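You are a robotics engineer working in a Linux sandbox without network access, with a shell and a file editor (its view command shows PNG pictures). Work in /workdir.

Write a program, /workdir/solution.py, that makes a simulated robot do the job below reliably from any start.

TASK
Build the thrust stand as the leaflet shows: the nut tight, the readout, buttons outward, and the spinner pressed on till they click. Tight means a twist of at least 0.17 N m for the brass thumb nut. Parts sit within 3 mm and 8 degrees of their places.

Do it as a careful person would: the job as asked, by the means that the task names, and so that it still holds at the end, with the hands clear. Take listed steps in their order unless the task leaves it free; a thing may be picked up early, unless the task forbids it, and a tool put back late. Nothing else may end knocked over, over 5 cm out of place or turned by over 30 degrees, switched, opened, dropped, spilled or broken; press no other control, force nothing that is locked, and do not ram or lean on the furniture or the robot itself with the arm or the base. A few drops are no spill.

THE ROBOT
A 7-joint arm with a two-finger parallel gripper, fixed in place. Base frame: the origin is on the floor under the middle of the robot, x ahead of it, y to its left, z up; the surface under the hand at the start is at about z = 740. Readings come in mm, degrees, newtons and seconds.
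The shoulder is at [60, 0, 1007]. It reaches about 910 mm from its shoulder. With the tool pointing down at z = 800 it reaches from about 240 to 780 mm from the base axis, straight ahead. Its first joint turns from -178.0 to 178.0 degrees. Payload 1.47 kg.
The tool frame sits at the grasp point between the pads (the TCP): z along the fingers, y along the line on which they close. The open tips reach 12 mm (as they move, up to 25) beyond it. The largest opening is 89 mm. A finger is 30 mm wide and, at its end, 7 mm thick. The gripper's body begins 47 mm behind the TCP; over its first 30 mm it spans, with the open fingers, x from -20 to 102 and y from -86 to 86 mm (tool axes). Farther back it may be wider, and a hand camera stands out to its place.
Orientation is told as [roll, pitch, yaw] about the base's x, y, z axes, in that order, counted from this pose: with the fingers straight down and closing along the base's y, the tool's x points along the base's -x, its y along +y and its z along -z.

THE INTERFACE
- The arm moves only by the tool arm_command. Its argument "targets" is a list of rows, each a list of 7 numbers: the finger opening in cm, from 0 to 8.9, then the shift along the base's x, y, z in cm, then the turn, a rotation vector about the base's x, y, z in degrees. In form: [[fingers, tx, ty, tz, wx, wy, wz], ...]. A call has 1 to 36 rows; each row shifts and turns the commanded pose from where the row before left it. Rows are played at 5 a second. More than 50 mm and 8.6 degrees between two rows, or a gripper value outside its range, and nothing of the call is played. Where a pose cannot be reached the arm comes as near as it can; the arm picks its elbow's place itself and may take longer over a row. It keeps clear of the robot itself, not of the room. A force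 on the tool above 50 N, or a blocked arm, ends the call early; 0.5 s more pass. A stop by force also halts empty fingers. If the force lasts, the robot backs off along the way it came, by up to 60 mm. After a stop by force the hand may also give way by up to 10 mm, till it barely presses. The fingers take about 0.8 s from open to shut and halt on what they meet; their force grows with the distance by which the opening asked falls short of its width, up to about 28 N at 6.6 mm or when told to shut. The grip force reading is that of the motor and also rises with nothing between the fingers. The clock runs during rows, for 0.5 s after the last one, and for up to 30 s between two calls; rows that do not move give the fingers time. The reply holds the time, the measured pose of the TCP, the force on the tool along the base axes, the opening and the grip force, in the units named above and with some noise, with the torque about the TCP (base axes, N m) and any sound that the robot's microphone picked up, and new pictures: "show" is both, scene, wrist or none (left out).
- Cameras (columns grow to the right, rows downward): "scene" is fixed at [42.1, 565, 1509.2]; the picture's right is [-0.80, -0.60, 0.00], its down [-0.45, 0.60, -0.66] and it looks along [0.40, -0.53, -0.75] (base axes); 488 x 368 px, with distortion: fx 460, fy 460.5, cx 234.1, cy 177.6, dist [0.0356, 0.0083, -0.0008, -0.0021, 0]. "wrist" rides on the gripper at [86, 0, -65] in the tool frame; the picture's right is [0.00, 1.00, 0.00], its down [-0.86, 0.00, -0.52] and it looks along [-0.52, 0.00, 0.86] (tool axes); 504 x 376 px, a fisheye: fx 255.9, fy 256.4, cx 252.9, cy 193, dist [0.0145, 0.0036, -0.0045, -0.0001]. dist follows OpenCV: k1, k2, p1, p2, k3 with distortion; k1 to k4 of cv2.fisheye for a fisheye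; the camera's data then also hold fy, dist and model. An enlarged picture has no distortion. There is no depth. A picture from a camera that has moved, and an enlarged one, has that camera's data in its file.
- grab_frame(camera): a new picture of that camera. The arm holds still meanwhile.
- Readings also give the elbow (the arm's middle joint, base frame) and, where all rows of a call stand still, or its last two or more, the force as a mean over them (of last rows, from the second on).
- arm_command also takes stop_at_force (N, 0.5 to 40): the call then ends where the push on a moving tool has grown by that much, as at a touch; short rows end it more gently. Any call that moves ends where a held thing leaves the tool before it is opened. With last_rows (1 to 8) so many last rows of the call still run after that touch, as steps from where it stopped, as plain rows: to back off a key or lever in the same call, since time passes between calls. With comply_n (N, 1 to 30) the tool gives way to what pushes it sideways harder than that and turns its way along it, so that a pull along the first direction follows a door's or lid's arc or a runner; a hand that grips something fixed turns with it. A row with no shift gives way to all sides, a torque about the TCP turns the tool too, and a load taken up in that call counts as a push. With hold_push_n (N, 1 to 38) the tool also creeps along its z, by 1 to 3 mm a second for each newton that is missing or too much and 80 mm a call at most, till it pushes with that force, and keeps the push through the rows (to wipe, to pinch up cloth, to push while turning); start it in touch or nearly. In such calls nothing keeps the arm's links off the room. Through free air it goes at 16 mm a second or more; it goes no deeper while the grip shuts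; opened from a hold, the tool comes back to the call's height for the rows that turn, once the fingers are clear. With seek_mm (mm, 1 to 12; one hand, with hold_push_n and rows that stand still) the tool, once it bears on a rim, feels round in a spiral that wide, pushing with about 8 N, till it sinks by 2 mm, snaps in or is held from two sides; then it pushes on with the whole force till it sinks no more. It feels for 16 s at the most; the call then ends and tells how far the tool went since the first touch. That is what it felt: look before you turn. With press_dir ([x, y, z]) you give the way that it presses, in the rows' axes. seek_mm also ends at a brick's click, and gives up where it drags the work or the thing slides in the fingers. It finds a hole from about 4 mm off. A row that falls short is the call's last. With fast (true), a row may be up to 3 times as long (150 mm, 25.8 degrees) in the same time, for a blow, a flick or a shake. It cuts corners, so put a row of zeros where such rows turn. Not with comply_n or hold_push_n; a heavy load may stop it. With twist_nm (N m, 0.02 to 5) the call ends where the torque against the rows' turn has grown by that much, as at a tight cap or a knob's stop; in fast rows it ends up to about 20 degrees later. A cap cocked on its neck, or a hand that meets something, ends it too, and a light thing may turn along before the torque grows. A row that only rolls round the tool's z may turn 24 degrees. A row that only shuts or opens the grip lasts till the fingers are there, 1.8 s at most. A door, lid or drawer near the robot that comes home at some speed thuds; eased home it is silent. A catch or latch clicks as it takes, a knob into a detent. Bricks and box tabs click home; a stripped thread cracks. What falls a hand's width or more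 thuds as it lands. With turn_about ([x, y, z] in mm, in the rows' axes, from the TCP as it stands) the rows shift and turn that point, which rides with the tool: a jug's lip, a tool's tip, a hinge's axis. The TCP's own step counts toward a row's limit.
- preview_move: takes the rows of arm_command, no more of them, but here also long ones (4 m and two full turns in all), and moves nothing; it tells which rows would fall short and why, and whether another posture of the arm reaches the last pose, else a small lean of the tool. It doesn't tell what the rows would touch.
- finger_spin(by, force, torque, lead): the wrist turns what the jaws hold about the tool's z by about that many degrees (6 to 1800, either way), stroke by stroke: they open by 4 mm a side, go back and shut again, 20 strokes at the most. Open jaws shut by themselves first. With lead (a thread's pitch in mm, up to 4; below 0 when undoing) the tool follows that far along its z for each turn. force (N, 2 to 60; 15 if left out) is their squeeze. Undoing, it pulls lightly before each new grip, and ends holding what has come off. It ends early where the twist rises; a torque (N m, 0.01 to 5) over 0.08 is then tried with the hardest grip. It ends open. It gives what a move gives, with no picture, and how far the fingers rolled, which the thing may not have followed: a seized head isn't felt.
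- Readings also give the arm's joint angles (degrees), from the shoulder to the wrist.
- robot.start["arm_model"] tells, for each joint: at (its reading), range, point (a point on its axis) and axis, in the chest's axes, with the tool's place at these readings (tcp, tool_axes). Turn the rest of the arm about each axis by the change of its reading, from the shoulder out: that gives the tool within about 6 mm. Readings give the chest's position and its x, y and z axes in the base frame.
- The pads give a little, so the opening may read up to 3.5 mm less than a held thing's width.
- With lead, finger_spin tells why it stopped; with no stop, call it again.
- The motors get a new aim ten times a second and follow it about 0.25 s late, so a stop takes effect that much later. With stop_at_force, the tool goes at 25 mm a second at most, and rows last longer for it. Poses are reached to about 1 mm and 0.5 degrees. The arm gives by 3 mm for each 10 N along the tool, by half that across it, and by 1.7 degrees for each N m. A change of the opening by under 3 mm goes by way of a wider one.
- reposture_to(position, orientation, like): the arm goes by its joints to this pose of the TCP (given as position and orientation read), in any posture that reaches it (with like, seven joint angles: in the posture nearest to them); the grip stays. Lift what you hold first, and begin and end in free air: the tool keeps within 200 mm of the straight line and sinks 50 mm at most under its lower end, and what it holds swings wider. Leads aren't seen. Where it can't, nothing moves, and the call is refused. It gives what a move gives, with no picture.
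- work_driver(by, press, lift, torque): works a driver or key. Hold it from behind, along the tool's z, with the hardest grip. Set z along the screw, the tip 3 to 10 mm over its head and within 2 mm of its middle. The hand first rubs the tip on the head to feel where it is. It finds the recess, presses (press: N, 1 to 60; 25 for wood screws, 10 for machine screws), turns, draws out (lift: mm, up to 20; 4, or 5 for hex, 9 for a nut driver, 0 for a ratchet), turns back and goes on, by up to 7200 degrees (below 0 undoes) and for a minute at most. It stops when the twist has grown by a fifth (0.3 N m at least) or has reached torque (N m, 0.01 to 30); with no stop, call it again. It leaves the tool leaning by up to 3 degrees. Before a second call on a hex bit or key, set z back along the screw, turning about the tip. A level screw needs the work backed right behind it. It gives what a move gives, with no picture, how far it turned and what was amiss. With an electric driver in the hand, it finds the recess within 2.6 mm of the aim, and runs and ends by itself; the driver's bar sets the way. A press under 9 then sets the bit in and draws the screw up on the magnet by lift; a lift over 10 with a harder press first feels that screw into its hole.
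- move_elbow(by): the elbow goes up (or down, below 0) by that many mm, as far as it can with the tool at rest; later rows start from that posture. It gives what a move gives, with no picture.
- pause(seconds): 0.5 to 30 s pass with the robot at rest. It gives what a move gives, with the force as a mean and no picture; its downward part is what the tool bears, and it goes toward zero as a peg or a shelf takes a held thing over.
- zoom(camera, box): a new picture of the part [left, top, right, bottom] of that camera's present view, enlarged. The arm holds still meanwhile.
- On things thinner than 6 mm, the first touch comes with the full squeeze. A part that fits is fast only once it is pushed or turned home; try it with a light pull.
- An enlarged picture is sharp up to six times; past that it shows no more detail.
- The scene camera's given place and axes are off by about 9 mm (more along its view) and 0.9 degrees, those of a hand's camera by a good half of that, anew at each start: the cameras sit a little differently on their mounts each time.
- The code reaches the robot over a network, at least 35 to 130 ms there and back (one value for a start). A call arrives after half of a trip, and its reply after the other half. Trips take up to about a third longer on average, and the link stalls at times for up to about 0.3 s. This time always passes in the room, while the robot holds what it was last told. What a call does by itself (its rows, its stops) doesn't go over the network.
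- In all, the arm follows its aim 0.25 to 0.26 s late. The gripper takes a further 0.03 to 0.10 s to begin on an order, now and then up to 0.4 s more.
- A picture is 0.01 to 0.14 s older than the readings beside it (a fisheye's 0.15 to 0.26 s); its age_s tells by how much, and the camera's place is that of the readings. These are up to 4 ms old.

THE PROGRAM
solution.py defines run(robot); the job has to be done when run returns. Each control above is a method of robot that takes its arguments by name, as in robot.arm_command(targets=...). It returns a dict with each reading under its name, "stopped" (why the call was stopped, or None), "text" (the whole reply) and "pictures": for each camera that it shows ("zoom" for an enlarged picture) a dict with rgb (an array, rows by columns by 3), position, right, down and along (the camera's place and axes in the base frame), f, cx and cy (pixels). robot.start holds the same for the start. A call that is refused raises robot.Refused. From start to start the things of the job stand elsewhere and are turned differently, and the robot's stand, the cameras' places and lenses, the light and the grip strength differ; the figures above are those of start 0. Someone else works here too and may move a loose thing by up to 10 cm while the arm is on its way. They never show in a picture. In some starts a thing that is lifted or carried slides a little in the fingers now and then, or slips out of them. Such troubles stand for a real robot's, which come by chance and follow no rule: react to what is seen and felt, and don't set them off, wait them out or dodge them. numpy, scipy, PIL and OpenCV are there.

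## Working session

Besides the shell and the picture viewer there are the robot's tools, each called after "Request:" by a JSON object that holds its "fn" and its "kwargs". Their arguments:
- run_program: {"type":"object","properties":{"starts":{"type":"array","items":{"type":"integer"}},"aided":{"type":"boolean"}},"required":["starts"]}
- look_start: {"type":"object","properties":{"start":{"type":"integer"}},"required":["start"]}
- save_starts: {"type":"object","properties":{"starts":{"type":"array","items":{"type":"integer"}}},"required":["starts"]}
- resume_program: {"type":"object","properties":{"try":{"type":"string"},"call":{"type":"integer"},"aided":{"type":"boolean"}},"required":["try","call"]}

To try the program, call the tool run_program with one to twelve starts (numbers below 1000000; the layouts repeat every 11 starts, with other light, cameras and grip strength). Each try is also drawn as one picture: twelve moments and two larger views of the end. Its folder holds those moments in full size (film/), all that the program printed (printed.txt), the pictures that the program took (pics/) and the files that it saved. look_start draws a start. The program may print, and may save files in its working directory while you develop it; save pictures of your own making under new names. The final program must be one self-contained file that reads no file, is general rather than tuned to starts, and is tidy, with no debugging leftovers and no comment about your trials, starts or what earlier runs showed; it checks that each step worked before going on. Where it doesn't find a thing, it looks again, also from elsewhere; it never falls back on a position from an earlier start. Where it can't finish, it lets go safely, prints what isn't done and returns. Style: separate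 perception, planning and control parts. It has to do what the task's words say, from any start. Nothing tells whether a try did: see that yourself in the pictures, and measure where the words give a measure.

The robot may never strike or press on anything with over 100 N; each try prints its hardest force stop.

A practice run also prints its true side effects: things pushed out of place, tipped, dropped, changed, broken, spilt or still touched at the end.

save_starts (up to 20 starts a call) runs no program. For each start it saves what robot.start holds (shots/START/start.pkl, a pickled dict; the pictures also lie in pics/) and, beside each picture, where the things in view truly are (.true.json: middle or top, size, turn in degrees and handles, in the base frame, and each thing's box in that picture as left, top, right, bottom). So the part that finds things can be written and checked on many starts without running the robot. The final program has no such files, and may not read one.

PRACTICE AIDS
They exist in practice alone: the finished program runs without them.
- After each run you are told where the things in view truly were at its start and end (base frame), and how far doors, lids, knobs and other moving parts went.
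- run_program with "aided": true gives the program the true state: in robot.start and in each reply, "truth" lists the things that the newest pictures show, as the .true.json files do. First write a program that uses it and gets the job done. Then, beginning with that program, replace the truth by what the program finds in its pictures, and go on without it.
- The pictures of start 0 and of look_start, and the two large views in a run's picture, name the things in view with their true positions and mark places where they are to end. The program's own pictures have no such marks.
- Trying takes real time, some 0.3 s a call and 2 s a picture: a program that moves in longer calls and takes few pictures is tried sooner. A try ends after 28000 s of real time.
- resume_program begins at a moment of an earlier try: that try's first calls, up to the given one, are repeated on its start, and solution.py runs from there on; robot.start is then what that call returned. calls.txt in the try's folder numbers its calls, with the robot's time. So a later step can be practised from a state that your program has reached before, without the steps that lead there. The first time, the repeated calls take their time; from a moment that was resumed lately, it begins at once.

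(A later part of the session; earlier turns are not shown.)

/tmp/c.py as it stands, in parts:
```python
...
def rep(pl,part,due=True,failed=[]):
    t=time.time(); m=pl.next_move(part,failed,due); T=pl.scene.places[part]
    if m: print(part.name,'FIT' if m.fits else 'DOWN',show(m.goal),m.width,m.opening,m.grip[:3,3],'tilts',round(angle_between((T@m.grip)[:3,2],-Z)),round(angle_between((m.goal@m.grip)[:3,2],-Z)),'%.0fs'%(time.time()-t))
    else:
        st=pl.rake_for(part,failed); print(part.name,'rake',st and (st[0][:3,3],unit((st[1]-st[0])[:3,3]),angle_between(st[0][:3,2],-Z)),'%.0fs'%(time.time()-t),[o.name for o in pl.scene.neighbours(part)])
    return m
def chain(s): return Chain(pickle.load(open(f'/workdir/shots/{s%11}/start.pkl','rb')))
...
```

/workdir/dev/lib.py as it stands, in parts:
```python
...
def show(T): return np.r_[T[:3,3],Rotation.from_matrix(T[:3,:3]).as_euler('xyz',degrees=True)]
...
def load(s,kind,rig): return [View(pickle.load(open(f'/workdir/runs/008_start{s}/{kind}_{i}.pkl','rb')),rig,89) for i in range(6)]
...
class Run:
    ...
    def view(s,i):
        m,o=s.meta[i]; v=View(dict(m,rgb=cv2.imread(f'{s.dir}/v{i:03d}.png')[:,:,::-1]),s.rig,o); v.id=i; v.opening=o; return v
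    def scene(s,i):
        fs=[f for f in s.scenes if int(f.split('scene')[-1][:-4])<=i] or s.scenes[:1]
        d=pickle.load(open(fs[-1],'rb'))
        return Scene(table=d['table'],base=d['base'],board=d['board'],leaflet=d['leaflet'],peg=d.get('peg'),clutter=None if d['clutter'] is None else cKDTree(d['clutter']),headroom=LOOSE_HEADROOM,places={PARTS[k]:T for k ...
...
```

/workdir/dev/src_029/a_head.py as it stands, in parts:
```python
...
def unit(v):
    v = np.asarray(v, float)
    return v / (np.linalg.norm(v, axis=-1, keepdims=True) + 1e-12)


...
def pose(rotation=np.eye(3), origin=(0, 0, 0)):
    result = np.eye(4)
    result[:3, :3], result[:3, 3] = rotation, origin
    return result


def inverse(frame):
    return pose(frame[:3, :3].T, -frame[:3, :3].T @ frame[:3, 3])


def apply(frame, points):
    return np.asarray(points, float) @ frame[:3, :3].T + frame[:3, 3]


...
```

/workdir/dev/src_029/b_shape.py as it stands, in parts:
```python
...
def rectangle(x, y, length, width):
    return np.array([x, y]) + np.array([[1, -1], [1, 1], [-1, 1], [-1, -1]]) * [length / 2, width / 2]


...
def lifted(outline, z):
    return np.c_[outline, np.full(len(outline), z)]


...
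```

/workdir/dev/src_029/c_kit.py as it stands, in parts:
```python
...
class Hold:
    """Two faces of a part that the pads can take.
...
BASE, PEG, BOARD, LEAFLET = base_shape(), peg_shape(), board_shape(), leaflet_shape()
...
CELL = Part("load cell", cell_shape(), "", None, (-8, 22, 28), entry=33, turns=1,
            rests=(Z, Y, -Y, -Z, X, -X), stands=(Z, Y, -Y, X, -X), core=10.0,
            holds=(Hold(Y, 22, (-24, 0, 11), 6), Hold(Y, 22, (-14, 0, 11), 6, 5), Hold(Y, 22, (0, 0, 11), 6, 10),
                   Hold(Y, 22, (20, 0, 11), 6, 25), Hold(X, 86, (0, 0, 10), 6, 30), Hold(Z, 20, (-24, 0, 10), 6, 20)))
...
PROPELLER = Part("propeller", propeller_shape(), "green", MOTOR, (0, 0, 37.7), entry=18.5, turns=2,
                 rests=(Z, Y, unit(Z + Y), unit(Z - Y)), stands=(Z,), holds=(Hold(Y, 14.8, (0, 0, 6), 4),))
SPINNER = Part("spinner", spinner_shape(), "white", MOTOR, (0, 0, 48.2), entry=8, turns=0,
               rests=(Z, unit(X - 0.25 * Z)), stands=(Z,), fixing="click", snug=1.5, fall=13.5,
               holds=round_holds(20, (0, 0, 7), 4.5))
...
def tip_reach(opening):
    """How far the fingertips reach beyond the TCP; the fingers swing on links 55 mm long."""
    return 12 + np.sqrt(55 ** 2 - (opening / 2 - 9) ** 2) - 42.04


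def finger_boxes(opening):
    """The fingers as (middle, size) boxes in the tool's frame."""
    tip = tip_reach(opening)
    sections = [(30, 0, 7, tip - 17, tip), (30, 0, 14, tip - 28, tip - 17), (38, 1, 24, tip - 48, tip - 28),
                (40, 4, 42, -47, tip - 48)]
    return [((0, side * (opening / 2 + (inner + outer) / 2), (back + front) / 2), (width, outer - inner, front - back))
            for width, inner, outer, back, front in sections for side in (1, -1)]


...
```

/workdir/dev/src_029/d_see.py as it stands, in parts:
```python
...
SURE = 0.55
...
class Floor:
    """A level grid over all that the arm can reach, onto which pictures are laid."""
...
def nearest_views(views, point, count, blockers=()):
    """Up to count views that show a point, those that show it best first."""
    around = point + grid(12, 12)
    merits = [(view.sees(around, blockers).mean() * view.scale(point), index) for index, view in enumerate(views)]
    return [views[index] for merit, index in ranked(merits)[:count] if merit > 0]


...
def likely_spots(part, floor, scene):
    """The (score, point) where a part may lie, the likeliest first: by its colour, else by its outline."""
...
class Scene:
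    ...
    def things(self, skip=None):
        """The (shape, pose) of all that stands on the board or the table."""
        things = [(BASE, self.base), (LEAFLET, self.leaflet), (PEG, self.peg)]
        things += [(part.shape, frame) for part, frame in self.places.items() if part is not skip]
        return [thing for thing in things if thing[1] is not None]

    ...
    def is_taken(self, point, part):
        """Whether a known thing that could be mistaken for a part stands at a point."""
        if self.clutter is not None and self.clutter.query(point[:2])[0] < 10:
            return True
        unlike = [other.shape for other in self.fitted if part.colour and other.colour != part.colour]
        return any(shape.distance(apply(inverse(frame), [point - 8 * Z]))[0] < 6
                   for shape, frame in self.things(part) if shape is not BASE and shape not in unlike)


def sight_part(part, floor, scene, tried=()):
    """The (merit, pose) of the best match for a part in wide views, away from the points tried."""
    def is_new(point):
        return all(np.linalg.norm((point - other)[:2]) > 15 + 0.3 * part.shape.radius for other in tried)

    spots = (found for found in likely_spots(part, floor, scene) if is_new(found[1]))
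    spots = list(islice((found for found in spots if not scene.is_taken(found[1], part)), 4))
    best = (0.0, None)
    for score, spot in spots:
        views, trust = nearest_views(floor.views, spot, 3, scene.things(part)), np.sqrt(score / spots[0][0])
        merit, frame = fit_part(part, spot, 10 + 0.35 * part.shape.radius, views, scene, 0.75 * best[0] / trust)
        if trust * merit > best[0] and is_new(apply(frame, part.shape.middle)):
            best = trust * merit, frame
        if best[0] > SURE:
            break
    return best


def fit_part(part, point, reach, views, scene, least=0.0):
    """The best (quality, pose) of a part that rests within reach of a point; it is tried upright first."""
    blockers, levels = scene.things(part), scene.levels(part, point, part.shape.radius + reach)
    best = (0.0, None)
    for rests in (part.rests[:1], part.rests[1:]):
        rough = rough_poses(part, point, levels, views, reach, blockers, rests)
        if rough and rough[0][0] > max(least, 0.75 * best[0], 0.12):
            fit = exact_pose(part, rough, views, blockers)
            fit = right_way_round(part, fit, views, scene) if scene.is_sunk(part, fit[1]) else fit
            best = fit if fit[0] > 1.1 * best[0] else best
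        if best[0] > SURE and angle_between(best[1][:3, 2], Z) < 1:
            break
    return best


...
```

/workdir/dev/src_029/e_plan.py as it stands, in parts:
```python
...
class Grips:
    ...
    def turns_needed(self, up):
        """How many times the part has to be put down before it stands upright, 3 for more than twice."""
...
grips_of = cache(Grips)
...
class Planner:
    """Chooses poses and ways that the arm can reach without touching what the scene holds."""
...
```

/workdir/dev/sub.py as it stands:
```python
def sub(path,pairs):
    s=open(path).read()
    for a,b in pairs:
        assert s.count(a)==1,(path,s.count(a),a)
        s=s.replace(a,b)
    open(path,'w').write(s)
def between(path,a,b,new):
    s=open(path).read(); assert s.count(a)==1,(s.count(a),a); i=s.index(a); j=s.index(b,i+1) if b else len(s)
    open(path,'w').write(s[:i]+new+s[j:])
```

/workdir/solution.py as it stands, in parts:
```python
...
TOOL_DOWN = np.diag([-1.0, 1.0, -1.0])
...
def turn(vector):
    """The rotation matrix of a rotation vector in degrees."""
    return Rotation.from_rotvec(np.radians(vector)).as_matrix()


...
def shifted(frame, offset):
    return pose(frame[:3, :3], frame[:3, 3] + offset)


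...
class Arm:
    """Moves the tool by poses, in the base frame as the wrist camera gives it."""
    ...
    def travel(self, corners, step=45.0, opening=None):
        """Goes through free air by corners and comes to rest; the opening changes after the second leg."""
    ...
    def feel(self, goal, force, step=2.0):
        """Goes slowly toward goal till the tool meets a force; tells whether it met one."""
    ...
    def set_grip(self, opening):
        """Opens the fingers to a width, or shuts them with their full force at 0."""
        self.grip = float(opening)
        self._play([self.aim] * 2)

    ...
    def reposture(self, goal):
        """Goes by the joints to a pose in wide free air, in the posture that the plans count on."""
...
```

```bash
cd /workdir; for s in 252 253 255 260; do echo == $s; grep -B6 -A7 "met something" runs/029_start$s/log.txt | cut -c1-190; done; grep -h " short " runs/029*/log.txt
```

```text
== 252
[ 548   257 #140] inspect motor post [325.5 360.7 740.   -0.    0.   27.1] [0.71 0.7 ] [137, 140] 
[ 562   267 #146] inspect motor [342.8 209.6 748.   -0.    0.   18.5] [0.68 0.69] [143, 146] 
[ 563   267 #146] move thumb nut FIT 24 37.0 tilt 0 0 at [ 0.  0. 29.]
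[ 569   273 #149]  confirm True [300.3 300.7 740.    0.   -0.    0.1] [0.67 0.72 0.62]
[ 572   277 #150]    feel True  F [0.0, 1.1, 0.7] w 37.1 
[ 572   277 #150]    short True [ 0.38 -2.17 -3.14] [ 18.   8.  32. 146. -11.  27. 119.]
[ 574   279 #151] TROUBLE the fingers met something on the way to it carry_out bring
[ 588   291 #158] inspect load cell [462.9  92.4 776.3  -0.    0.  -89.8] [0.63 0.69] [155, 158] [0.38 0.27 0.   0.28]
[ 601   301 #164] inspect thumb nut [300.3 300.7 740.    0.    0.    0. ] [0.71 0.41] [161, 164] 
[ 603   301 #164] move thumb nut FIT 24 42.0 tilt 0 0 at [ 0.  0. 29.]
[ 615   314 #168]  confirm True [300.3 300.7 740.    0.    0.   -0. ] [0.71 0.41 0.58]
[ 617   318 #169]    feel False err [-0.03 -0.06 -0.23] F [-0.4, 0.1, 0.1] w 41.5 
[ 619   319 #170]    shut 23.8 28.0 [-0.7, 0.0, 0.3] [  43.    8.    8.  147.   -2.   26. -157.]
[ 626   324 #172]    note stopped in row 9: the held thing left the tool; the commanded pose is now the measured one None [38.1, -1.1, 6.5, 146.7, 0.2, 34.3, -130.5] 0.1 [330.7, 266.8, 814.8
== 253
[ 817   455 #241]  sight thumb nut 0.67 [424.2 254.5 748.    0.    0.   -0.1] 232
[ 829   465 #247] inspect thumb nut [423.9 254.3 747.9  -0.    0.    0.2] [0.71 0.61] [244, 247] 
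[ 830   465 #247] move thumb nut FIT 24 37.0 tilt 0 0 at [ 0.  0. 29.]
[ 836   470 #250]  confirm True [423.8 254.4 747.9   0.    0.    0.4] [0.71 0.58 0.6 ]
[ 839   474 #251]    feel True  F [0.0, 0.0, 0.7] w 37.3 
[ 839   474 #251]    short True [ 0.71 -0.7  -3.71] [ 18.  15.  17. 134.  -8.  32.  40.]
[ 841   476 #252] TROUBLE the fingers met something on the way to it carry_out bring
[ 856   488 #259] inspect load cell [471.8 147.4 775.9  -0.    0.  -88.9] [0.71 0.69] [256, 259] [ 0.22 -0.03  0.    0.26]
[ 868   496 #265] inspect thumb nut [423.8 254.6 747.9  -0.    0.    0.6] [0.71 0.57] [262, 265] 
[ 870   496 #265] move thumb nut FIT 24 37.0 tilt 0 0 at [ 0.  0. 29.]
[ 877   504 #268]  confirm True [423.9 254.6 747.9   0.    0.    0.8] [0.71 0.56 0.58]
[ 880   508 #269]    feel False err [-0.33  0.42 -0.89] F [0.7, -0.6, -1.2] w 36.8 
[ 882   509 #270]    shut 22.8 25.9 [-0.7, -0.1, 0.1] [ 31.  15.   4. 134.  -2.  31. 156.]
[ 895   518 #275]  base [449.4 139.2 747.9  -0.   -0.  -89.3] [-0.38 -0.04] 0.55
== 255
[ 653   319 #175]  sight thumb nut 0.64 [531.  345.5 748.4  -0.   -0.   -0.2] 166
[ 665   328 #181] inspect thumb nut [530.6 346.1 747.4  -0.    0.   -0. ] [0.66 0.55] [178, 181] 
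[ 665   328 #181] move thumb nut FIT 24 42.0 tilt 0 0 at [ 0.  0. 29.]
[ 671   334 #184]  confirm True [530.5 346.  747.4  -0.    0.   -0.1] [0.67 0.55 0.62]
[ 674   338 #185]    feel True  F [0.4, -0.8, 0.9] w 42.5 
[ 674   338 #185]    short True [-0.48 -0.92 -3.71] [ 44.  36.  -8. 100.   7.  45.  32.]
[ 675   341 #186] TROUBLE the fingers met something on the way to it carry_out bring
[ 691   352 #193] inspect load cell [577.9 238.5 776.   -0.    0.  -86.6] [0.67 0.73] [190, 193] [0.7  0.54 0.   0.  ]
[ 702   360 #199] inspect thumb nut [530.9 345.8 747.4  -0.    0.   -0.1] [0.68 0.64] [196, 199] 
[ 702   360 #199] move thumb nut FIT 24 42.0 tilt 0 0 at [ 0.  0. 29.]
[ 709   367 #202]  confirm True [530.8 346.  747.4  -0.    0.   -0. ] [0.66 0.63 0.65]
[ 711   371 #203]    feel False err [ 1.27 -0.7   0.42] F [-0.5, -0.1, 0.8] w 41.6 
[ 713   372 #204]    shut 24.0 27.7 [0.6, 0.0, 0.9] [ 60.  40. -28.  99.  24.  48. 141.]
[ 725   381 #209]  base [555.8 228.7 747.4   0.   -0.  -86.5] [-0.06 -0.05] 0.58
== 260
[ 660   321 #172]  sight load cell 0.61 [570.9 370.2 758.9  90.   -0.  127.5] 163
[ 678   337 #178] inspect load cell [571.6 370.8 758.8  90.    0.  127.4] [0.62 0.52] [175, 178] 
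[ 684   337 #178] move load cell DOWN [527.   31.7 790.8 153.  -90.    0. ] 20 38.0 tilt 23 68 at [-16.  19.  10.]
[ 696   355 #181]  confirm True [571.4 370.7 758.8  90.    0.  127.4] [0.61 0.54 0.67]
[ 698   358 #182]    feel False err [3.49 0.83 0.34] F [-0.3, -0.4, 0.0] w 38.3 
[ 698   358 #182]    short True [-1.48  3.28  0.24] [ 37.  49.   6.  78. -32.  59. -68.]
[ 700   361 #183] TROUBLE the fingers met something on the way to it carry_out bring
[ 713   372 #190] inspect load cell [571.1 370.7 758.8  90.   -0.  127.4] [0.66 0.61] [187, 190] 
[ 723   372 #190] move load cell DOWN [527.   31.7 790.8 153.  -90.    0. ] 20 38.0 tilt 22 68 at [-16.  19.  10.]
[ 731   382 #193]  confirm True [571.1 370.8 758.8  90.   -0.  127.4] [0.65 0.6  0.67]
[ 734   385 #194]    feel False err [ 0.34 -0.39 -0.55] F [-0.3, -0.4, 0.0] w 38.2 
[ 736   387 #195]    shut 19.7 25.7 [0.4, -0.1, 0.3] [ 37.  48.   5.  80. -32.  58. -68.]
[ 748   394 #198]    shut 0.2 20.9 [-0.5, 0.7, 0.2] [  -9.   12.   30.  134.   25.   10. -101.]
[ 748   394 #198] TROUBLE TEST DROP go set_down
[ 572   277 #150]    short True [ 0.38 -2.17 -3.14] [ 18.   8.  32. 146. -11.  27. 119.]
[ 839   474 #251]    short True [ 0.71 -0.7  -3.71] [ 18.  15.  17. 134.  -8.  32.  40.]
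[ 403   152 #77]    short False [-1.79  1.74  0.4 ] [ 33.  43.  15.  89. -14.  50. -99.]
[ 674   338 #185]    short True [-0.48 -0.92 -3.71] [ 44.  36.  -8. 100.   7.  45.  32.]
[ 894   505 #245]    short False [-1.69 -1.31 -2.47] [  25.   64.   26.   54.  -32.   61. -128.]
[ 698   358 #182]    short True [-1.48  3.28  0.24] [ 37.  49.   6.  78. -32.  59. -68.]
```

```bash
cd /workdir; cat > /tmp/f.py <<'E'
import sys,re; sys.argv.append('x'); exec(open('/tmp/c.py').read())
def probe(name,n,off,z0=None):
    R=Run(name); sc=R.scene(n); v=R.view(n)
    tool=v.tool@pose(origin=(0,0,55))@pose(origin=off)
    out=[]
    for tag,shape,frame in [('base',BASE,sc.base),('board',BOARD,sc.board)]:
        if tag=='base':
            pts=np.concatenate([np.linspace(a,b,400) for r in [lifted(rectangle(0,0,169,119.1),15.2)] for a,b in zip(r,np.roll(r,1,0))])
        else: pts=np.concatenate([np.linspace(a,b,1200) for r in [lifted(rectangle(0,0,520,280),0)] for a,b in zip(r,np.roll(r,1,0))])
        p=apply(inverse(tool)@frame,pts); o=v.opening
        dx=np.abs(p[:,0])-15; dy=np.abs(p[:,1])-o/2-7
        d=np.hypot(dx.clip(0),dy.clip(0)); i=d.argmin()
        if d[i]<14: out.append(f'{tag} beyond width {dx[i]:.1f} beyond thickness {dy[i]:.1f} behind tip {tip_reach(o)-p[i,2]:.1f}')
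    if out: print(name,n,v.opening,off,out)
probe('029_start252',149,(0.38,-2.17,-3.14)); probe('029_start253',250,(.71,-.7,-3.71)); probe('029_start255',184,(-.48,-.92,-3.71))
for n in (271,291,311): probe('027_start236',n,(0,0,0))
print('free ones')
import os
for d in sorted(glob.glob('runs/02[3-9]_start*')):
    if not os.path.exists(d+'/log.txt'): continue
    L=open(d+'/log.txt').read().split('\n')
    for a,b in zip(L,L[1:]):
        if 'confirm True' in a and 'feel False' in b:
            probe(d.split('/')[1],int(re.search(r'#(\d+)\]',a).group(1)),(0,0,0))
E
OMP_NUM_THREADS=1 timeout 500 python3 /tmp/f.py | grep -v "\['board[^,]*-[0-9.]*'\]"
```

```text
029_start252 149 37.1 (0.38, -2.17, -3.14) ['board beyond width -0.3 beyond thickness -0.3 behind tip 0.5']
029_start253 250 37.3 (0.71, -0.7, -3.71) ['base beyond width -0.1 beyond thickness 6.3 behind tip 6.2']
029_start255 184 42.1 (-0.48, -0.92, -3.71) ['base beyond width 0.3 beyond thickness 5.8 behind tip 6.1']
027_start236 271 37.9 (0, 0, 0) ['base beyond width -8.3 beyond thickness 6.4 behind tip 11.3', 'board beyond width -0.3 beyond thickness -12.5 behind tip -4.0']
027_start236 291 37.6 (0, 0, 0) ['base beyond width -6.3 beyond thickness 3.8 behind tip 12.0', 'board beyond width -0.2 beyond thickness -10.6 behind tip -3.0']
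027_start236 311 37.8 (0, 0, 0) ['base beyond width -7.9 beyond thickness 6.4 behind tip 11.9', 'board beyond width -0.3 beyond thickness -7.8 behind tip -3.2']
free ones
023_start0 410 33.0 (0, 0, 0) ['base beyond width 5.2 beyond thickness 0.3 behind tip 13.4']
023_start4 140 28.6 (0, 0, 0) ['base beyond width 0.2 beyond thickness 3.8 behind tip 1.1']
024_start11 279 39.6 (0, 0, 0) ['base beyond width 7.5 beyond thickness 10.6 behind tip -21.0', 'board beyond width -0.2 beyond thickness -7.2 behind tip -36.3']
024_start15 279 40.0 (0, 0, 0) ['base beyond width 13.1 beyond thickness -6.2 behind tip -50.5', 'board beyond width -13.7 beyond thickness -0.0 behind tip -18.6']
024_start15 362 48.4 (0, 0, 0) ['base beyond width -14.0 beyond thickness 13.0 behind tip 11.1', 'board beyond width -0.1 beyond thickness -0.8 behind tip -4.2']
024_start15 469 37.6 (0, 0, 0) ['base beyond width 9.0 beyond thickness 0.1 behind tip 12.5']
024_start19 73 56.2 (0, 0, 0) ['board beyond width 1.6 beyond thickness 1.9 behind tip 0.4']
024_start19 198 40.0 (0, 0, 0) ['base beyond width 12.4 beyond thickness 5.7 behind tip 7.9']
024_start22 118 77.8 (0, 0, 0) ['base beyond width -7.5 beyond thickness -45.5 behind tip -10.2']
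024_start22 143 78.2 (0, 0, 0) ['base beyond width -7.8 beyond thickness -45.4 behind tip -11.4']
024_start22 266 41.9 (0, 0, 0) ['base beyond width 0.2 beyond thickness 7.1 behind tip 8.8']
024_start22 383 45.8 (0, 0, 0) ['base beyond width -0.0 beyond thickness -23.1 behind tip -11.6', 'board beyond width -7.1 beyond thickness -0.1 behind tip -91.1']
025_start110 213 39.7 (0, 0, 0) ['base beyond width 7.6 beyond thickness 10.4 behind tip -19.1', 'board beyond width -0.0 beyond thickness -7.1 behind tip -34.2']
025_start115 75 50.7 (0, 0, 0) ['base beyond width 0.8 beyond thickness 5.0 behind tip 8.8']
025_start115 208 39.9 (0, 0, 0) ['base beyond width -0.5 beyond thickness -0.2 behind tip -21.8']
025_start116 126 77.8 (0, 0, 0) ['base beyond width 9.1 beyond thickness 6.1 behind tip 5.9']
025_start116 208 89.0 (0, 0, 0) ['base beyond width -14.3 beyond thickness -0.4 behind tip -5.9']
025_start116 414 40.5 (0, 0, 0) ['base beyond width 6.4 beyond thickness 8.2 behind tip -21.3']
025_start120 135 42.1 (0, 0, 0) ['board beyond width 2.8 beyond thickness 1.5 behind tip 2.0']
025_start120 270 38.6 (0, 0, 0) ['board beyond width 3.3 beyond thickness 0.1 behind tip 3.8']
026_start121 99 50.6 (0, 0, 0) ['base beyond width 1.5 beyond thickness 7.8 behind tip 11.8']
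026_start121 245 40.2 (0, 0, 0) ['base beyond width 5.5 beyond thickness 11.1 behind tip -19.4', 'board beyond width -0.1 beyond thickness -7.1 behind tip -34.8']
026_start122 99 40.2 (0, 0, 0) ['base beyond width 6.2 beyond thickness 6.8 behind tip -3.9', 'board beyond width -0.1 beyond thickness -22.9 behind tip -6.4']
026_start122 128 36.8 (0, 0, 0) ['board beyond width 2.3 beyond thickness 0.1 behind tip 6.8']
026_start125 328 38.7 (0, 0, 0) ['base beyond width 10.2 beyond thickness -0.1 behind tip 11.5']
026_start126 78 56.0 (0, 0, 0) ['base beyond width 8.5 beyond thickness 1.3 behind tip 8.1']
026_start126 183 40.0 (0, 0, 0) ['base beyond width -0.8 beyond thickness -0.2 behind tip -20.8']
026_start126 273 37.9 (0, 0, 0) ['base beyond width 6.9 beyond thickness -5.2 behind tip 11.6', 'board beyond width -12.3 beyond thickness -0.1 behind tip -3.5']
026_start127 290 39.5 (0, 0, 0) ['base beyond width 5.2 beyond thickness 6.6 behind tip -16.1']
026_start128 104 88.9 (0, 0, 0) ['board beyond width 10.5 beyond thickness 0.0 behind tip 13.6']
026_start128 334 38.4 (0, 0, 0) ['board beyond width 1.9 beyond thickness 0.9 behind tip 4.4']
026_start129 77 56.2 (0, 0, 0) ['board beyond width 1.9 beyond thickness 2.2 behind tip 0.4']
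026_start129 361 48.3 (0, 0, 0) ['base beyond width 8.2 beyond thickness 10.7 behind tip 11.2', 'board beyond width -0.2 beyond thickness -18.2 behind tip -4.0']
026_start130 114 39.9 (0, 0, 0) ['board beyond width 1.5 beyond thickness 9.8 behind tip 1.5']
027_start231 286 40.1 (0, 0, 0) ['base beyond width 7.8 beyond thickness 11.0 behind tip -20.5', 'board beyond width -0.0 beyond thickness -8.4 behind tip -35.6']
027_start231 335 46.0 (0, 0, 0) ['base beyond width 6.2 beyond thickness 1.1 behind tip -5.7', 'board beyond width 3.2 beyond thickness 0.6 behind tip -21.0']
027_start232 99 39.3 (0, 0, 0) ['base beyond width 6.9 beyond thickness 7.3 behind tip -3.3', 'board beyond width -0.3 beyond thickness -23.1 behind tip -6.1']
027_start232 128 42.1 (0, 0, 0) ['board beyond width 7.0 beyond thickness 0.1 behind tip 6.8']
027_start232 218 42.6 (0, 0, 0) ['base beyond width 7.2 beyond thickness -14.2 behind tip 9.2', 'board beyond width -2.3 beyond thickness -0.2 behind tip -5.9']
027_start232 442 32.8 (0, 0, 0) ['board beyond width 10.2 beyond thickness 6.4 behind tip 3.9']
027_start235 282 37.4 (0, 0, 0) ['base beyond width 10.4 beyond thickness 0.2 behind tip 11.5']
027_start236 75 51.1 (0, 0, 0) ['base beyond width 1.6 beyond thickness 5.3 behind tip 8.3']
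027_start236 181 40.3 (0, 0, 0) ['base beyond width -1.0 beyond thickness -0.1 behind tip -20.5']
027_start237 294 39.7 (0, 0, 0) ['base beyond width 5.3 beyond thickness 6.9 behind tip -21.2']
027_start237 377 37.8 (0, 0, 0) ['base beyond width -6.7 beyond thickness 12.1 behind tip 10.2', 'board beyond width -0.1 beyond thickness -19.2 behind tip -4.9']
027_start238 111 88.4 (0, 0, 0) ['board beyond width 10.1 beyond thickness 0.3 behind tip 12.5']
027_start238 346 38.0 (0, 0, 0) ['board beyond width 2.9 beyond thickness 1.8 behind tip 4.3']
027_start239 72 56.1 (0, 0, 0) ['board beyond width 2.8 beyond thickness 3.2 behind tip 0.3']
027_start239 213 48.2 (0, 0, 0) ['base beyond width 7.7 beyond thickness 10.0 behind tip 9.8', 'board beyond width -0.3 beyond thickness -16.1 behind tip -5.3']
027_start240 105 39.8 (0, 0, 0) ['board beyond width 1.3 beyond thickness 8.9 behind tip 2.1']
027_start241 136 37.4 (0, 0, 0) ['board beyond width 0.2 beyond thickness 0.8 behind tip 3.4']
027_start241 268 38.0 (0, 0, 0) ['board beyond width 2.8 beyond thickness -0.0 behind tip 4.8']
029_start252 168 41.5 (0, 0, 0) ['board beyond width 5.4 beyond thickness 3.2 behind tip 1.2']
029_start252 203 41.7 (0, 0, 0) ['board beyond width 0.5 beyond thickness 0.3 behind tip 3.5']
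029_start252 391 40.3 (0, 0, 0) ['base beyond width -0.9 beyond thickness -0.3 behind tip -21.8']
029_start252 415 39.8 (0, 0, 0) ['base beyond width -0.1 beyond thickness -8.2 behind tip -20.4']
029_start252 511 37.5 (0, 0, 0) ['board beyond width 4.8 beyond thickness -0.2 behind tip 3.6']
029_start253 268 36.8 (0, 0, 0) ['base beyond width 4.2 beyond thickness 2.6 behind tip 10.7']
029_start253 320 40.2 (0, 0, 0) ['base beyond width 6.9 beyond thickness 10.3 behind tip -21.8', 'board beyond width -0.0 beyond thickness -7.5 behind tip -36.9']
029_start253 347 39.5 (0, 0, 0) ['base beyond width 6.2 beyond thickness -4.7 behind tip -20.4', 'board beyond width -0.3 beyond thickness -13.2 behind tip -35.8']
029_start254 111 77.6 (0, 0, 0) ['base beyond width -4.5 beyond thickness -0.4 behind tip -9.3']
029_start254 142 39.9 (0, 0, 0) ['base beyond width 5.0 beyond thickness 5.0 behind tip -3.4', 'board beyond width -0.1 beyond thickness -19.4 behind tip -5.6']
029_start254 207 41.7 (0, 0, 0) ['board beyond width 5.5 beyond thickness 9.3 behind tip 6.8']
029_start254 556 23.2 (0, 0, 0) ['base beyond width 4.3 beyond thickness -10.3 behind tip -2.4']
029_start254 710 25.8 (0, 0, 0) ['base beyond width 0.0 beyond thickness 4.2 behind tip 11.4']
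029_start255 202 41.6 (0, 0, 0) ['base beyond width 5.1 beyond thickness 3.3 behind tip 10.0']
029_start255 453 29.4 (0, 0, 0) ['base beyond width -7.3 beyond thickness -0.2 behind tip -0.4']
029_start256 91 55.9 (0, 0, 0) ['base beyond width -0.2 beyond thickness -30.0 behind tip -9.6', 'board beyond width 2.7 beyond thickness 3.0 behind tip -6.1']
029_start256 250 42.1 (0, 0, 0) ['board beyond width 0.1 beyond thickness 4.9 behind tip 3.5']
029_start256 398 46.0 (0, 0, 0) ['base beyond width 5.5 beyond thickness -24.9 behind tip -5.9']
029_start257 409 41.5 (0, 0, 0) ['base beyond width -3.8 beyond thickness 8.6 behind tip 10.4']
029_start257 540 38.1 (0, 0, 0) ['base beyond width 9.8 beyond thickness 0.0 behind tip 12.0']
029_start258 78 51.0 (0, 0, 0) ['base beyond width 1.3 beyond thickness 4.4 behind tip 8.4']
029_start258 104 55.5 (0, 0, 0) ['base beyond width 3.8 beyond thickness -13.9 behind tip 8.2']
029_start258 173 40.6 (0, 0, 0) ['base beyond width 10.5 beyond thickness 8.6 behind tip 10.0']
029_start258 253 40.6 (0, 0, 0) ['base beyond width -1.8 beyond thickness -0.1 behind tip -21.1']
029_start259 312 39.9 (0, 0, 0) ['base beyond width 6.3 beyond thickness 4.8 behind tip -19.0']
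029_start260 134 88.7 (0, 0, 0) ['board beyond width 10.6 beyond thickness 0.1 behind tip 14.2']
029_start260 228 26.1 (0, 0, 0) ['base beyond width -3.0 beyond thickness -0.1 behind tip -0.9']
029_start260 339 42.1 (0, 0, 0) ['base beyond width 10.9 beyond thickness -11.7 behind tip 9.9', 'board beyond width 7.7 beyond thickness 4.1 behind tip -5.2']
029_start260 413 40.2 (0, 0, 0) ['base beyond width 1.4 beyond thickness -15.9 behind tip -20.4']
029_start260 536 37.5 (0, 0, 0) ['board beyond width 0.5 beyond thickness 0.2 behind tip 4.8']
029_start261 74 51.0 (0, 0, 0) ['board beyond width 0.8 beyond thickness 0.8 behind tip 1.2']
029_start261 374 47.7 (0, 0, 0) ['base beyond width 7.5 beyond thickness 10.4 behind tip 9.8', 'board beyond width -0.2 beyond thickness -17.3 behind tip -5.4']
029_start261 442 33.1 (0, 0, 0) ['base beyond width 11.5 beyond thickness -2.9 behind tip 11.6']
```

```bash
cd /workdir; cat > /tmp/exp_f.py <<'E'

def run(robot):
    arm=Arm(robot)
    def at(x,z,yaw): return pose(turn(Z*yaw)@TOOL_DOWN,(x,-60,z))
    arm.travel([shifted(arm.tool,Z*5)]); arm.reposture(at(400,1000,-180))
    for yaw,w in ((-90,38),(-90,0),(-270,60),(-180,38),(-20,38)):
        arm.travel([at(410,900,yaw)]); arm.set_grip(w); out=[]; x0=None
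        for d in (2,4,5.5,7,9,12,15,19,23,27,32,38,44,50):
            if yaw==-180 and d>30: break
            z=740-d+tip_reach(w)
            x=410 if x0 is None else x0-14
            arm.travel([at(x,z,yaw)],10)
            hit=arm.feel(at(x+(110 if x0 is None else 25),z,yaw),3,step=2 if x0 is None else 1)
            x0=arm.tool[0,3]; out.append((round(740+tip_reach(w)-arm.tool[2,3],1),round(x0,1),hit))
            arm.travel([shifted(arm.aim,-14*X)],10)
        print(yaw,w,arm.opening,[(float(a),float(b)) if h else None for a,b,h in out])
        arm.travel([shifted(arm.aim,-20*X)],10); arm.travel([at(410,900,yaw)])
E
cat src/[a-f]_*.py /tmp/exp_f.py > solution.py
```

```text
(no output)
```

Request:
{"fn": "run_program", "kwargs": {"starts": [6], "aided": true}}

```text
start 6: the program ran to its end; ended at 555 s after 220 calls; force stops 0; side effects: none; picture: runs/030_start6/film.png
truly, at the start (base frame, mm): thrust stand base middle [642.0, 218.0, 778.0], turned -87.0 degrees; load cell middle [530.0, 383.0, 763.0], turned -156.0 degrees; motor post middle [676.0, 342.0, 783.0], turned 55.0 degrees; test motor middle [610.0, 20.0, 776.0], turned -117.0 degrees; green test propeller middle [740.0, 42.0, 757.0], turned -72.0 degrees; brass thumb nut middle [757.0, 441.0, 755.0], turned 71.0 degrees; spinner cap middle [541.0, 311.0, 760.0], turned -90.0 degrees; readout module middle [809.0, 372.0, 757.0], turned -70.0 degrees; grey work board middle [672.0, 219.0, 749.0], turned -87.0 degrees; folded orange t-shirt middle [653.0, -215.0, 771.0], turned -89.0 degrees; folded orange t-shirt middle [662.0, -222.0, 750.0], turned -91.0 degrees
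truly, at the end (base frame, mm): thrust stand base middle [642.0, 218.0, 778.0], turned -87.0 degrees; load cell middle [530.0, 383.0, 763.0], turned -156.0 degrees; motor post middle [676.0, 342.0, 783.0], turned 55.0 degrees; test motor middle [610.0, 20.0, 776.0], turned -117.0 degrees; green test propeller middle [740.0, 42.0, 757.0], turned -72.0 degrees; brass thumb nut middle [757.0, 441.0, 755.0], turned 71.0 degrees; spinner cap middle [541.0, 311.0, 760.0], turned -90.0 degrees; readout module middle [809.0, 372.0, 757.0], turned -70.0 degrees; folded orange t-shirt middle [653.0, -215.0, 771.0], turned -89.0 degrees; folded orange t-shirt middle [662.0, -222.0, 750.0], turned -91.0 degrees; grey work board middle [672.0, 219.0, 749.0], turned -87.0 degrees
-90 38 37.7 [(1.1, 459.1), (4.7, 462.1), (5.8, 461.3), (6.2, 458.8), (9.4, 452.0), (11.9, 451.5), (15.1, 451.4), (19.1, 451.3), (22.8, 451.5), (27.7, 451.5), (31.4, 451.5), (38.4, 451.4), (43.2, 447.5), (50.1, 441.4)]
-90 0 0.2 [(2.4, 478.0), (3.6, 477.6), (5.7, 477.9), (6.6, 477.9), (9.6, 471.2), (12.1, 471.2), (14.9, 470.9), (19.3, 471.2), (22.7, 471.1), (27.0, 471.1), (31.4, 471.4), (38.9, 471.1), (43.6, 467.5), (49.9, 461.7)]
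-270 60 59.9 [(3.7, 450.3), (3.7, 450.8), (5.3, 450.8), (6.6, 450.5), (8.7, 441.1), (12.0, 440.3), (15.3, 440.3), (18.3, 440.0), (23.4, 440.2), (27.4, 440.2), (32.5, 440.0), (37.2, 440.1), (43.4, 436.6), (50.1, 430.1)]
-180 38 38.0 [(1.9, 469.3), (4.2, 469.3), (5.3, 469.4), (7.2, 469.2), (9.4, 469.1), (11.7, 469.4), (15.5, 469.3), (18.4, 469.3), (22.7, 469.3), (26.8, 469.2)]
-20 38 38.0 [(3.1, 461.3), (3.5, 461.3), (5.9, 461.2), (6.7, 461.3), (9.3, 460.9), (12.4, 461.3), (15.2, 461.6), (18.8, 461.2), (23.6, 461.1), (26.7, 461.2), (31.7, 461.6), (38.5, 461.1), (43.7, 459.4), (50.9, 459.4)]
```

```bash
cd /workdir
python3 - <<'E'
exec(open('dev/sub.py').read())
sub('src/c_kit.py',[
('(30, 0, 7, tip - 17, tip), (30, 0, 14, tip - 28, tip - 17)','(30, 0, 7, tip - 6, tip), (30, 0, 14, tip - 28, tip - 6)'),
('''                 rests=(Z, Y, unit(Z + Y), unit(Z - Y)), stands=(Z,), holds=(Hold(Y, 14.8, (0, 0, 6), 4),))
''','''                 rests=(Z, Y, unit(Z + Y), unit(Z - Y)), stands=(Z, unit(Z + Y), unit(Z - Y)), fall=8.0,
                 holds=(Hold(Y, 14.8, (0, 0, 6), 4), Hold(Z, 10, (0, 0, 5), 2, 20)))
'''),
])
between('src/d_see.py','def sight_part(','def fit_part(','''def sight_part(part, floor, scene, tried=()):
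    """The (merit, pose) of the best match for a part in wide views, away from the points tried."""
    def is_open(point):
        is_new = all(np.linalg.norm((point - other)[:2]) > 15 + 0.3 * part.shape.radius for other in tried)
        return is_new and not scene.is_taken(point, part)

    spots = list(islice((found for found in likely_spots(part, floor, scene) if is_open(found[1])), 8))
    best = (0.0, None)
    for rank, (score, spot) in enumerate(spots):
        views, trust = nearest_views(floor.views, spot, 3, scene.things(part)), np.sqrt(score / spots[0][0])
        merit, frame = fit_part(part, spot, 10 + 0.35 * part.shape.radius, views, scene, 0.75 * best[0] / trust)
        if trust * merit > best[0] and is_open(apply(frame, part.shape.middle) + 8 * Z):
            best = trust * merit, frame
        if best[0] > SURE - 0.03 * rank:
            break
    return best


''')
E
sed -n '/^def sight_part/,/^def grounded/p' src/d_see.py | tail -22; cat dev/t_plan.py
```

```text
            best = trust * merit, frame
        if best[0] > SURE - 0.03 * rank:
            break
    return best


def fit_part(part, point, reach, views, scene, least=0.0):
    """The best (quality, pose) of a part that rests within reach of a point; it is tried upright first."""
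    blockers, levels = scene.things(part), scene.levels(part, point, part.shape.radius + reach)
    best = (0.0, None)
    for rests in (part.rests[:1], part.rests[1:]):
        rough = rough_poses(part, point, levels, views, reach, blockers, rests)
        if rough and rough[0][0] > max(least, 0.75 * best[0], 0.12):
            fit = exact_pose(part, rough, views, blockers)
            fit = right_way_round(part, fit, views, scene) if scene.is_sunk(part, fit[1]) else fit
            best = fit if fit[0] > 1.1 * best[0] else best
        if best[0] > SURE and angle_between(best[1][:3, 2], Z) < 1:
            break
    return best


def grounded(part, frame, views, scene):
exec(open('/workdir/dev/lib.py').read())
exec(open('/workdir/src/e_plan.py').read())
cal=pickle.load(open('/workdir/dev/cals.pkl','rb'))
def true_scene(s):
    th=truth(s); corr,base,board,leaf=cal[s]; scene=Scene(base=base,board=board,leaflet=leaf,headroom=LOOSE_HEADROOM)
    for part in STEPS:
        t=th[KEY[part.name]]; up=Z
        if t['tilt']>60: up=X if part is POST else Y
        T=resting(part.shape,up,t['yaw'],(*t['centre'][:2],t['foot_top_z'][0]+(4 if 5<t['tilt']<60 else 0)))
        if up is not Z:
            T=min((resting(part.shape,up,y,(*t['centre'][:2],t['foot_top_z'][0])) for y in range(0,360,5)),key=lambda T:-T[:3,2]@(np.array([-1,-.3,0]) if part is POST else X))
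        scene.places[part]=T
    return scene
def describe(pl,part,m):
    T=pl.scene.places[part]; a,b=T@m.grip,m.goal@m.grip
    return f"{part.name:11s} {'FIT ' if m.fits else 'down'} w{m.width:.0f}/{m.opening:.0f} r{np.linalg.norm(a[:2,3]-[60,0]):.0f} tilt {angle_between(a[:3,2],-Z):.0f}->{angle_between(b[:3,2],-Z):.0f} up {m.goal[2,:3].round(0)} q {pl.chain.solve(a).round(0)} -> {pl.chain.solve(b).round(0)}"
if __name__=='__main__':
  for s in [int(a) for a in sys.argv[1:]] or range(11):
    st=pickle.load(open(f'/workdir/shots/{s}/start.pkl','rb')); chain=Chain(st); scene=true_scene(s); pl=Planner(chain,scene)
    print('start',s)
    for part in STEPS:
        for k in range(4):
            t0=time.time(); m=pl.next_move(part,[])
            if m is None: print('  NONE',part.name,round(time.time()-t0,1)); scene.places[part]=scene.seats(part)[0]; break
            t1=time.time(); T=scene.places[part]
            r=pl.route(shifted(T@m.grip,Z*LIFT),shifted(m.goal@m.grip,Z*(part.entry+20)),m.width,Load(part,inverse(m.grip),m.width),0.0)
            if not m.fits or k or t1-t0>3 or r is None or m.opening<m.width+13: print('  ',describe(pl,part,m),round(t1-t0,1),None if r is None else len(r),round(time.time()-t1,1))
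            scene.places[part]=m.goal
            if m.fits: break
        scene.fitted.append(part)
```

```bash
cd /workdir; python3 - <<'E'
exec(open('dev/sub.py').read())
sub('src/d_see.py',[
('[point - 8 * Z]))[0] < 6','[point]))[0] < 5'),
('if is_open(found[1])), 8))','if is_open(found[1] - 8 * Z)), 8))'),
('is_open(apply(frame, part.shape.middle) + 8 * Z)','is_open(apply(frame, part.shape.middle))'),
])
E
grep -n "is_taken" src/*.py
cat > /tmp/b.py <<'E'
import sys; sys.argv.append('x'); exec(open('/tmp/c.py').read())
for name,last in (('029_start257',39),('026_start130',0),('026_start125',0)):
    R=Run(name); sc=R.scene(0); del sc.places[CELL]; sp=sc.places.pop(SPINNER)
    last=[d['first'] for d in pickle.load(open('/tmp/ds.pkl','rb')) if d['name']==name][0]-1
    views=[R.view(i) for i in sorted(R.meta) if i<=last]
    floor=Floor(views,sc.table+23,[t for t in sc.things() if t[0] is LEAFLET])
    for p in (CELL,SPINNER):
        t=time.time(); m,F=sight_part(p,floor,sc); print(name,p.name,round(m,2),show(F),round(time.time()-t)); sc.places[p]=F
R=Run('029_start258'); sc=R.scene(398); pl=Planner(chain(258),sc)
g=grips_of(PROPELLER); print([g.turns_needed(u) for u in (Z,Y,unit(Z+Y))])
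rep(pl,PROPELLER)
E
(OMP_NUM_THREADS=1 python3 /tmp/b.py > /tmp/b.out 2>&1 &) ; for k in "0 1 2 3" "4 5 6" "7 8 9 10"; do OMP_NUM_THREADS=1 python3 dev/t_plan.py $k > "/tmp/tp_${k// /}.out" 2>&1 & done; wait; sleep 20; cat /tmp/tp_*.out /tmp/b.out | cut -c1-200
```

```text
src/d_see.py:604:    def is_taken(self, point, part):
src/d_see.py:617:        return is_new and not scene.is_taken(point, part)
start 0
   load cell   FIT  w22/40 r381 tilt 0->0 up [-0.  0.  1.] q [ 43.   6.   0. 148.   0.  27. 153.] -> [ 23.  11.   0. 133.   0.  36. 112.] 4.9 6 0.4
   thumb nut   FIT  w24/42 r473 tilt 0->0 up [0. 0. 1.] q [  53.   19.    0.  128.    0.   33. -137.] -> [ 24.   9.   0. 132.   0.  39.  -7.] 3.6 6 0.6
start 1
   load cell   FIT  w22/40 r398 tilt 0->0 up [0. 0. 1.] q [ 22.   9.  -0. 144.   0.  27. 157.] -> [ 23.  24.  -0. 112.   0.  43. 115.] 4.9 6 0.4
   thumb nut   down w24/42 r724 tilt 7->7 up [-0.  0.  1.] q [25. 61. -0. 58. -4. 54. 27.] -> [ 45.  26.  -0. 119.  -0.  27.   0.] 1.5 4 0.4
   thumb nut   FIT  w24/42 r544 tilt 0->0 up [-0. -0.  1.] q [ 45.  29.  -0. 111.  -0.  40.  -0.] -> [ 24.  23.  -0. 111.  -0.  46.  -4.] 1.4 6 0.4
   motor post  down w22/40 r717 tilt 8->8 up [-0.  0.  1.] q [ 36.  55.   0.  63.   1.  55. -10.] -> [ 44.  24.  -0. 115.  -0.  33.  -0.] 2.1 4 0.3
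   motor post  FIT  w22/40 r558 tilt 0->0 up [-0. -0.  1.] q [ 44.  28.  -0. 107.  -0.  45.  -0.] -> [ 18.  16.  -0. 116.  -0.  48.  20.] 1.0 6 0.4
start 2
   load cell   FIT  w22/40 r670 tilt 0->0 up [0. 0. 1.] q [ 41.  52.  -0.  70.  -0.  57. 136.] -> [ 27.  32.  -0. 101.  -0.  47. -66.] 4.0 6 0.6
   motor post  down w22/40 r369 tilt 0->0 up [1. 0. 0.] q [ 27.   5.   0. 150.  -0.  24.  12.] -> [ 46.  36.  -0. 100.  -0.  44.   0.] 3.1 4 0.4
   motor post  down w22/40 r576 tilt 60->30 up [-0.  0.  1.] q [ 46.  46.  -0. 134.   0. -60.   0.] -> [ 43.  25.   2. 120.  59.  16.  94.] 7.2 5 6.7
   motor post  FIT  w22/40 r595 tilt 0->0 up [0. 0. 1.] q [46. 34. -0. 97. -0. 49. 60.] -> [ 22.  24.  -0. 104.  -0.  52.  18.] 1.0 6 0.4
start 3
   motor post  down w22/40 r723 tilt 8->8 up [-0.  0.  1.] q [ 27.  58.   0.  56.   5.  59. -38.] -> [ 45.  31.   0. 105.  -0.  37.   0.] 0.8 4 0.2
   motor post  FIT  w22/40 r599 tilt 0->0 up [0. 0. 1.] q [45. 35.  0. 95. -0. 50.  0.] -> [ 22.  23.   0. 106.  -0.  51.  21.] 0.6 6 0.3
start 4
   load cell   FIT  w22/40 r706 tilt 0->0 up [-0. -0.  1.] q [ 42.  63.  -0.  50.  -0.  66. -68.] -> [ 29.  20.  -0. 119.  -0.  40. -60.] 5.2 6 0.5
   thumb nut   FIT  w24/42 r707 tilt 0->0 up [-0.  0.  1.] q [34. 64. -0. 50. -0. 67.  1.] -> [ 34.  22.  -0. 113.  -0.  45.   5.] 3.1 6 0.3
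start 5
   load cell   FIT  w22/40 r475 tilt 0->0 up [0. 0. 1.] q [ 41.  19.  -0. 128.   0.  34. 162.] -> [ 20.  16.   0. 126.   0.  38. -69.] 6.7 4 2.0
start 6
   readout     down w60/78 r834 tilt 38->38 up [-0.  0.  1.] q [ 27.  72.  -1.  51. -10.  20.  16.] -> [   4.   31.    4.  114.   86.   16. -112.] 2.1 4 0.7
   readout     FIT  w60/73 r603 tilt 0->0 up [-0. -0.  1.] q [  8.  39.   0.  94.  -0.  46. 150.] -> [  24.   36.    0.   97.   -0.   47. -159.] 3.2 4 1.3
   load cell   FIT  w22/40 r629 tilt 0->0 up [-0. -0.  1.] q [  39.   44.    0.   86.   -0.   50. -165.] -> [ 23.  46.   0.  77.  -0.  57. 110.] 6.2 4 2.9
   thumb nut   down w24/42 r821 tilt 37->37 up [-0.  0.  1.] q [ 31.  67.   1.  59.  16.  17. -23.] -> [ 42.  37.   0. 118.   0. -13.  -0.] 1.2 4 0.3
   thumb nut   FIT  w24/42 r647 tilt 0->0 up [-0.  0.  1.] q [42. 47. -0. 80. -0. 53. -0.] -> [ 23.  45.  -0.  75.  -0.  60. -10.] 1.3 6 0.3
start 7
   load cell   down w86/89 r805 tilt 30->30 up [0. 1. 0.] q [ 29.  71.  -1.  49. -23.  35.  45.] -> [ 37.  38.  -0. 113.  -0.  -1.   0.] 6.5 6 0.4
   load cell   down w20/38 r642 tilt 53->38 up [1. 0. 0.] q [ 52.  60.  -1.  67. -51.  78. 128.] -> [ 48.  42.  -2.  95. -54.  43. -69.] 7.8 4 0.9
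   load cell   down w22/40 r634 tilt 52->38 up [-0.  0.  1.] q [  28.   35.    4.  110.  111.   28. -139.] -> [25. 54.  1. 71. 39. 68. 59.] 6.5 4 0.4
   load cell   FIT  w22/40 r647 tilt 0->0 up [0. 0. 1.] q [ 39.  47.  -0.  80.  -0.  53. -88.] -> [ 21.  34.  -0.  97.  -0.  49. -68.] 5.1 6 0.4
   spinner     down w20/38 r724 tilt 15->15 up [-0.  0.  1.] q [ 4. 54. -0. 73. -3. 38.  9.] -> [ -2.  23.  -0. 127.  -0.  15.   0.] 3.5 4 0.9
   spinner     FIT  w20/38 r540 tilt 0->0 up [0. 0. 1.] q [ -2.  29.  -0. 112.  -0.  39.  60.] -> [16. 22. -0. 94. -0. 64. 16.] 1.1 6 0.5
start 8
   load cell   FIT  w22/40 r419 tilt 0->0 up [ 0. -0.  1.] q [ 47.  11.   0. 140.  -0.  29. 150.] -> [ 23.   9.   0. 136.  -0.  35. -67.] 3.9 6 0.6
start 9
   load cell   FIT  w22/40 r672 tilt 0->0 up [-0. -0.  1.] q [36. 53. -0. 70. -0. 57. 25.] -> [ 14.  22.  -0. 116.  -0.  41. -79.] 4.5 4 1.1
start 10
   spinner     FIT  w20/29 r253 tilt 0->0 up [-0. -0.  1.] q [ -6. -14.   0. 173.  -0.  22. -15.] -> [  9.  -8.   0. 133.  -0.  56.   9.] 1.8 6 0.2
```

```bash
sleep 30; cat /tmp/b.out; pgrep -fa "tmp/b.py"
```

```text
(no output)
```

```bash
for i in $(seq 50); do pgrep -f "tmp/b.py" >/dev/null || break; sleep 8; done; cat /tmp/b.out
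```

```text
029_start257 load cell 0.53 [578.89 489.34 746.98  -0.     0.   -70.11] 65
029_start257 spinner 0.6 [472.65 371.69 747.31  -0.    -0.     0.13] 3
026_start130 load cell 0.45 [ 582.77  385.1   739.5     0.      0.   -169.05] 36
026_start130 spinner 0.43 [437.37 135.69 747.41   0.     0.     0.38] 4
026_start125 load cell 0.5 [578.25 488.06 748.41   0.    -0.   -70.22] 26
026_start125 spinner 0.62 [472.22 371.15 747.78   0.     0.    -0.09] 1
[0, 3, 3]
propeller DOWN [ 474.87  -47.82  760.54   45.      0.   -161.9 ] 10.0 28.0 [-6.29 23.49  5.  ] tilts 14 47 26s
```

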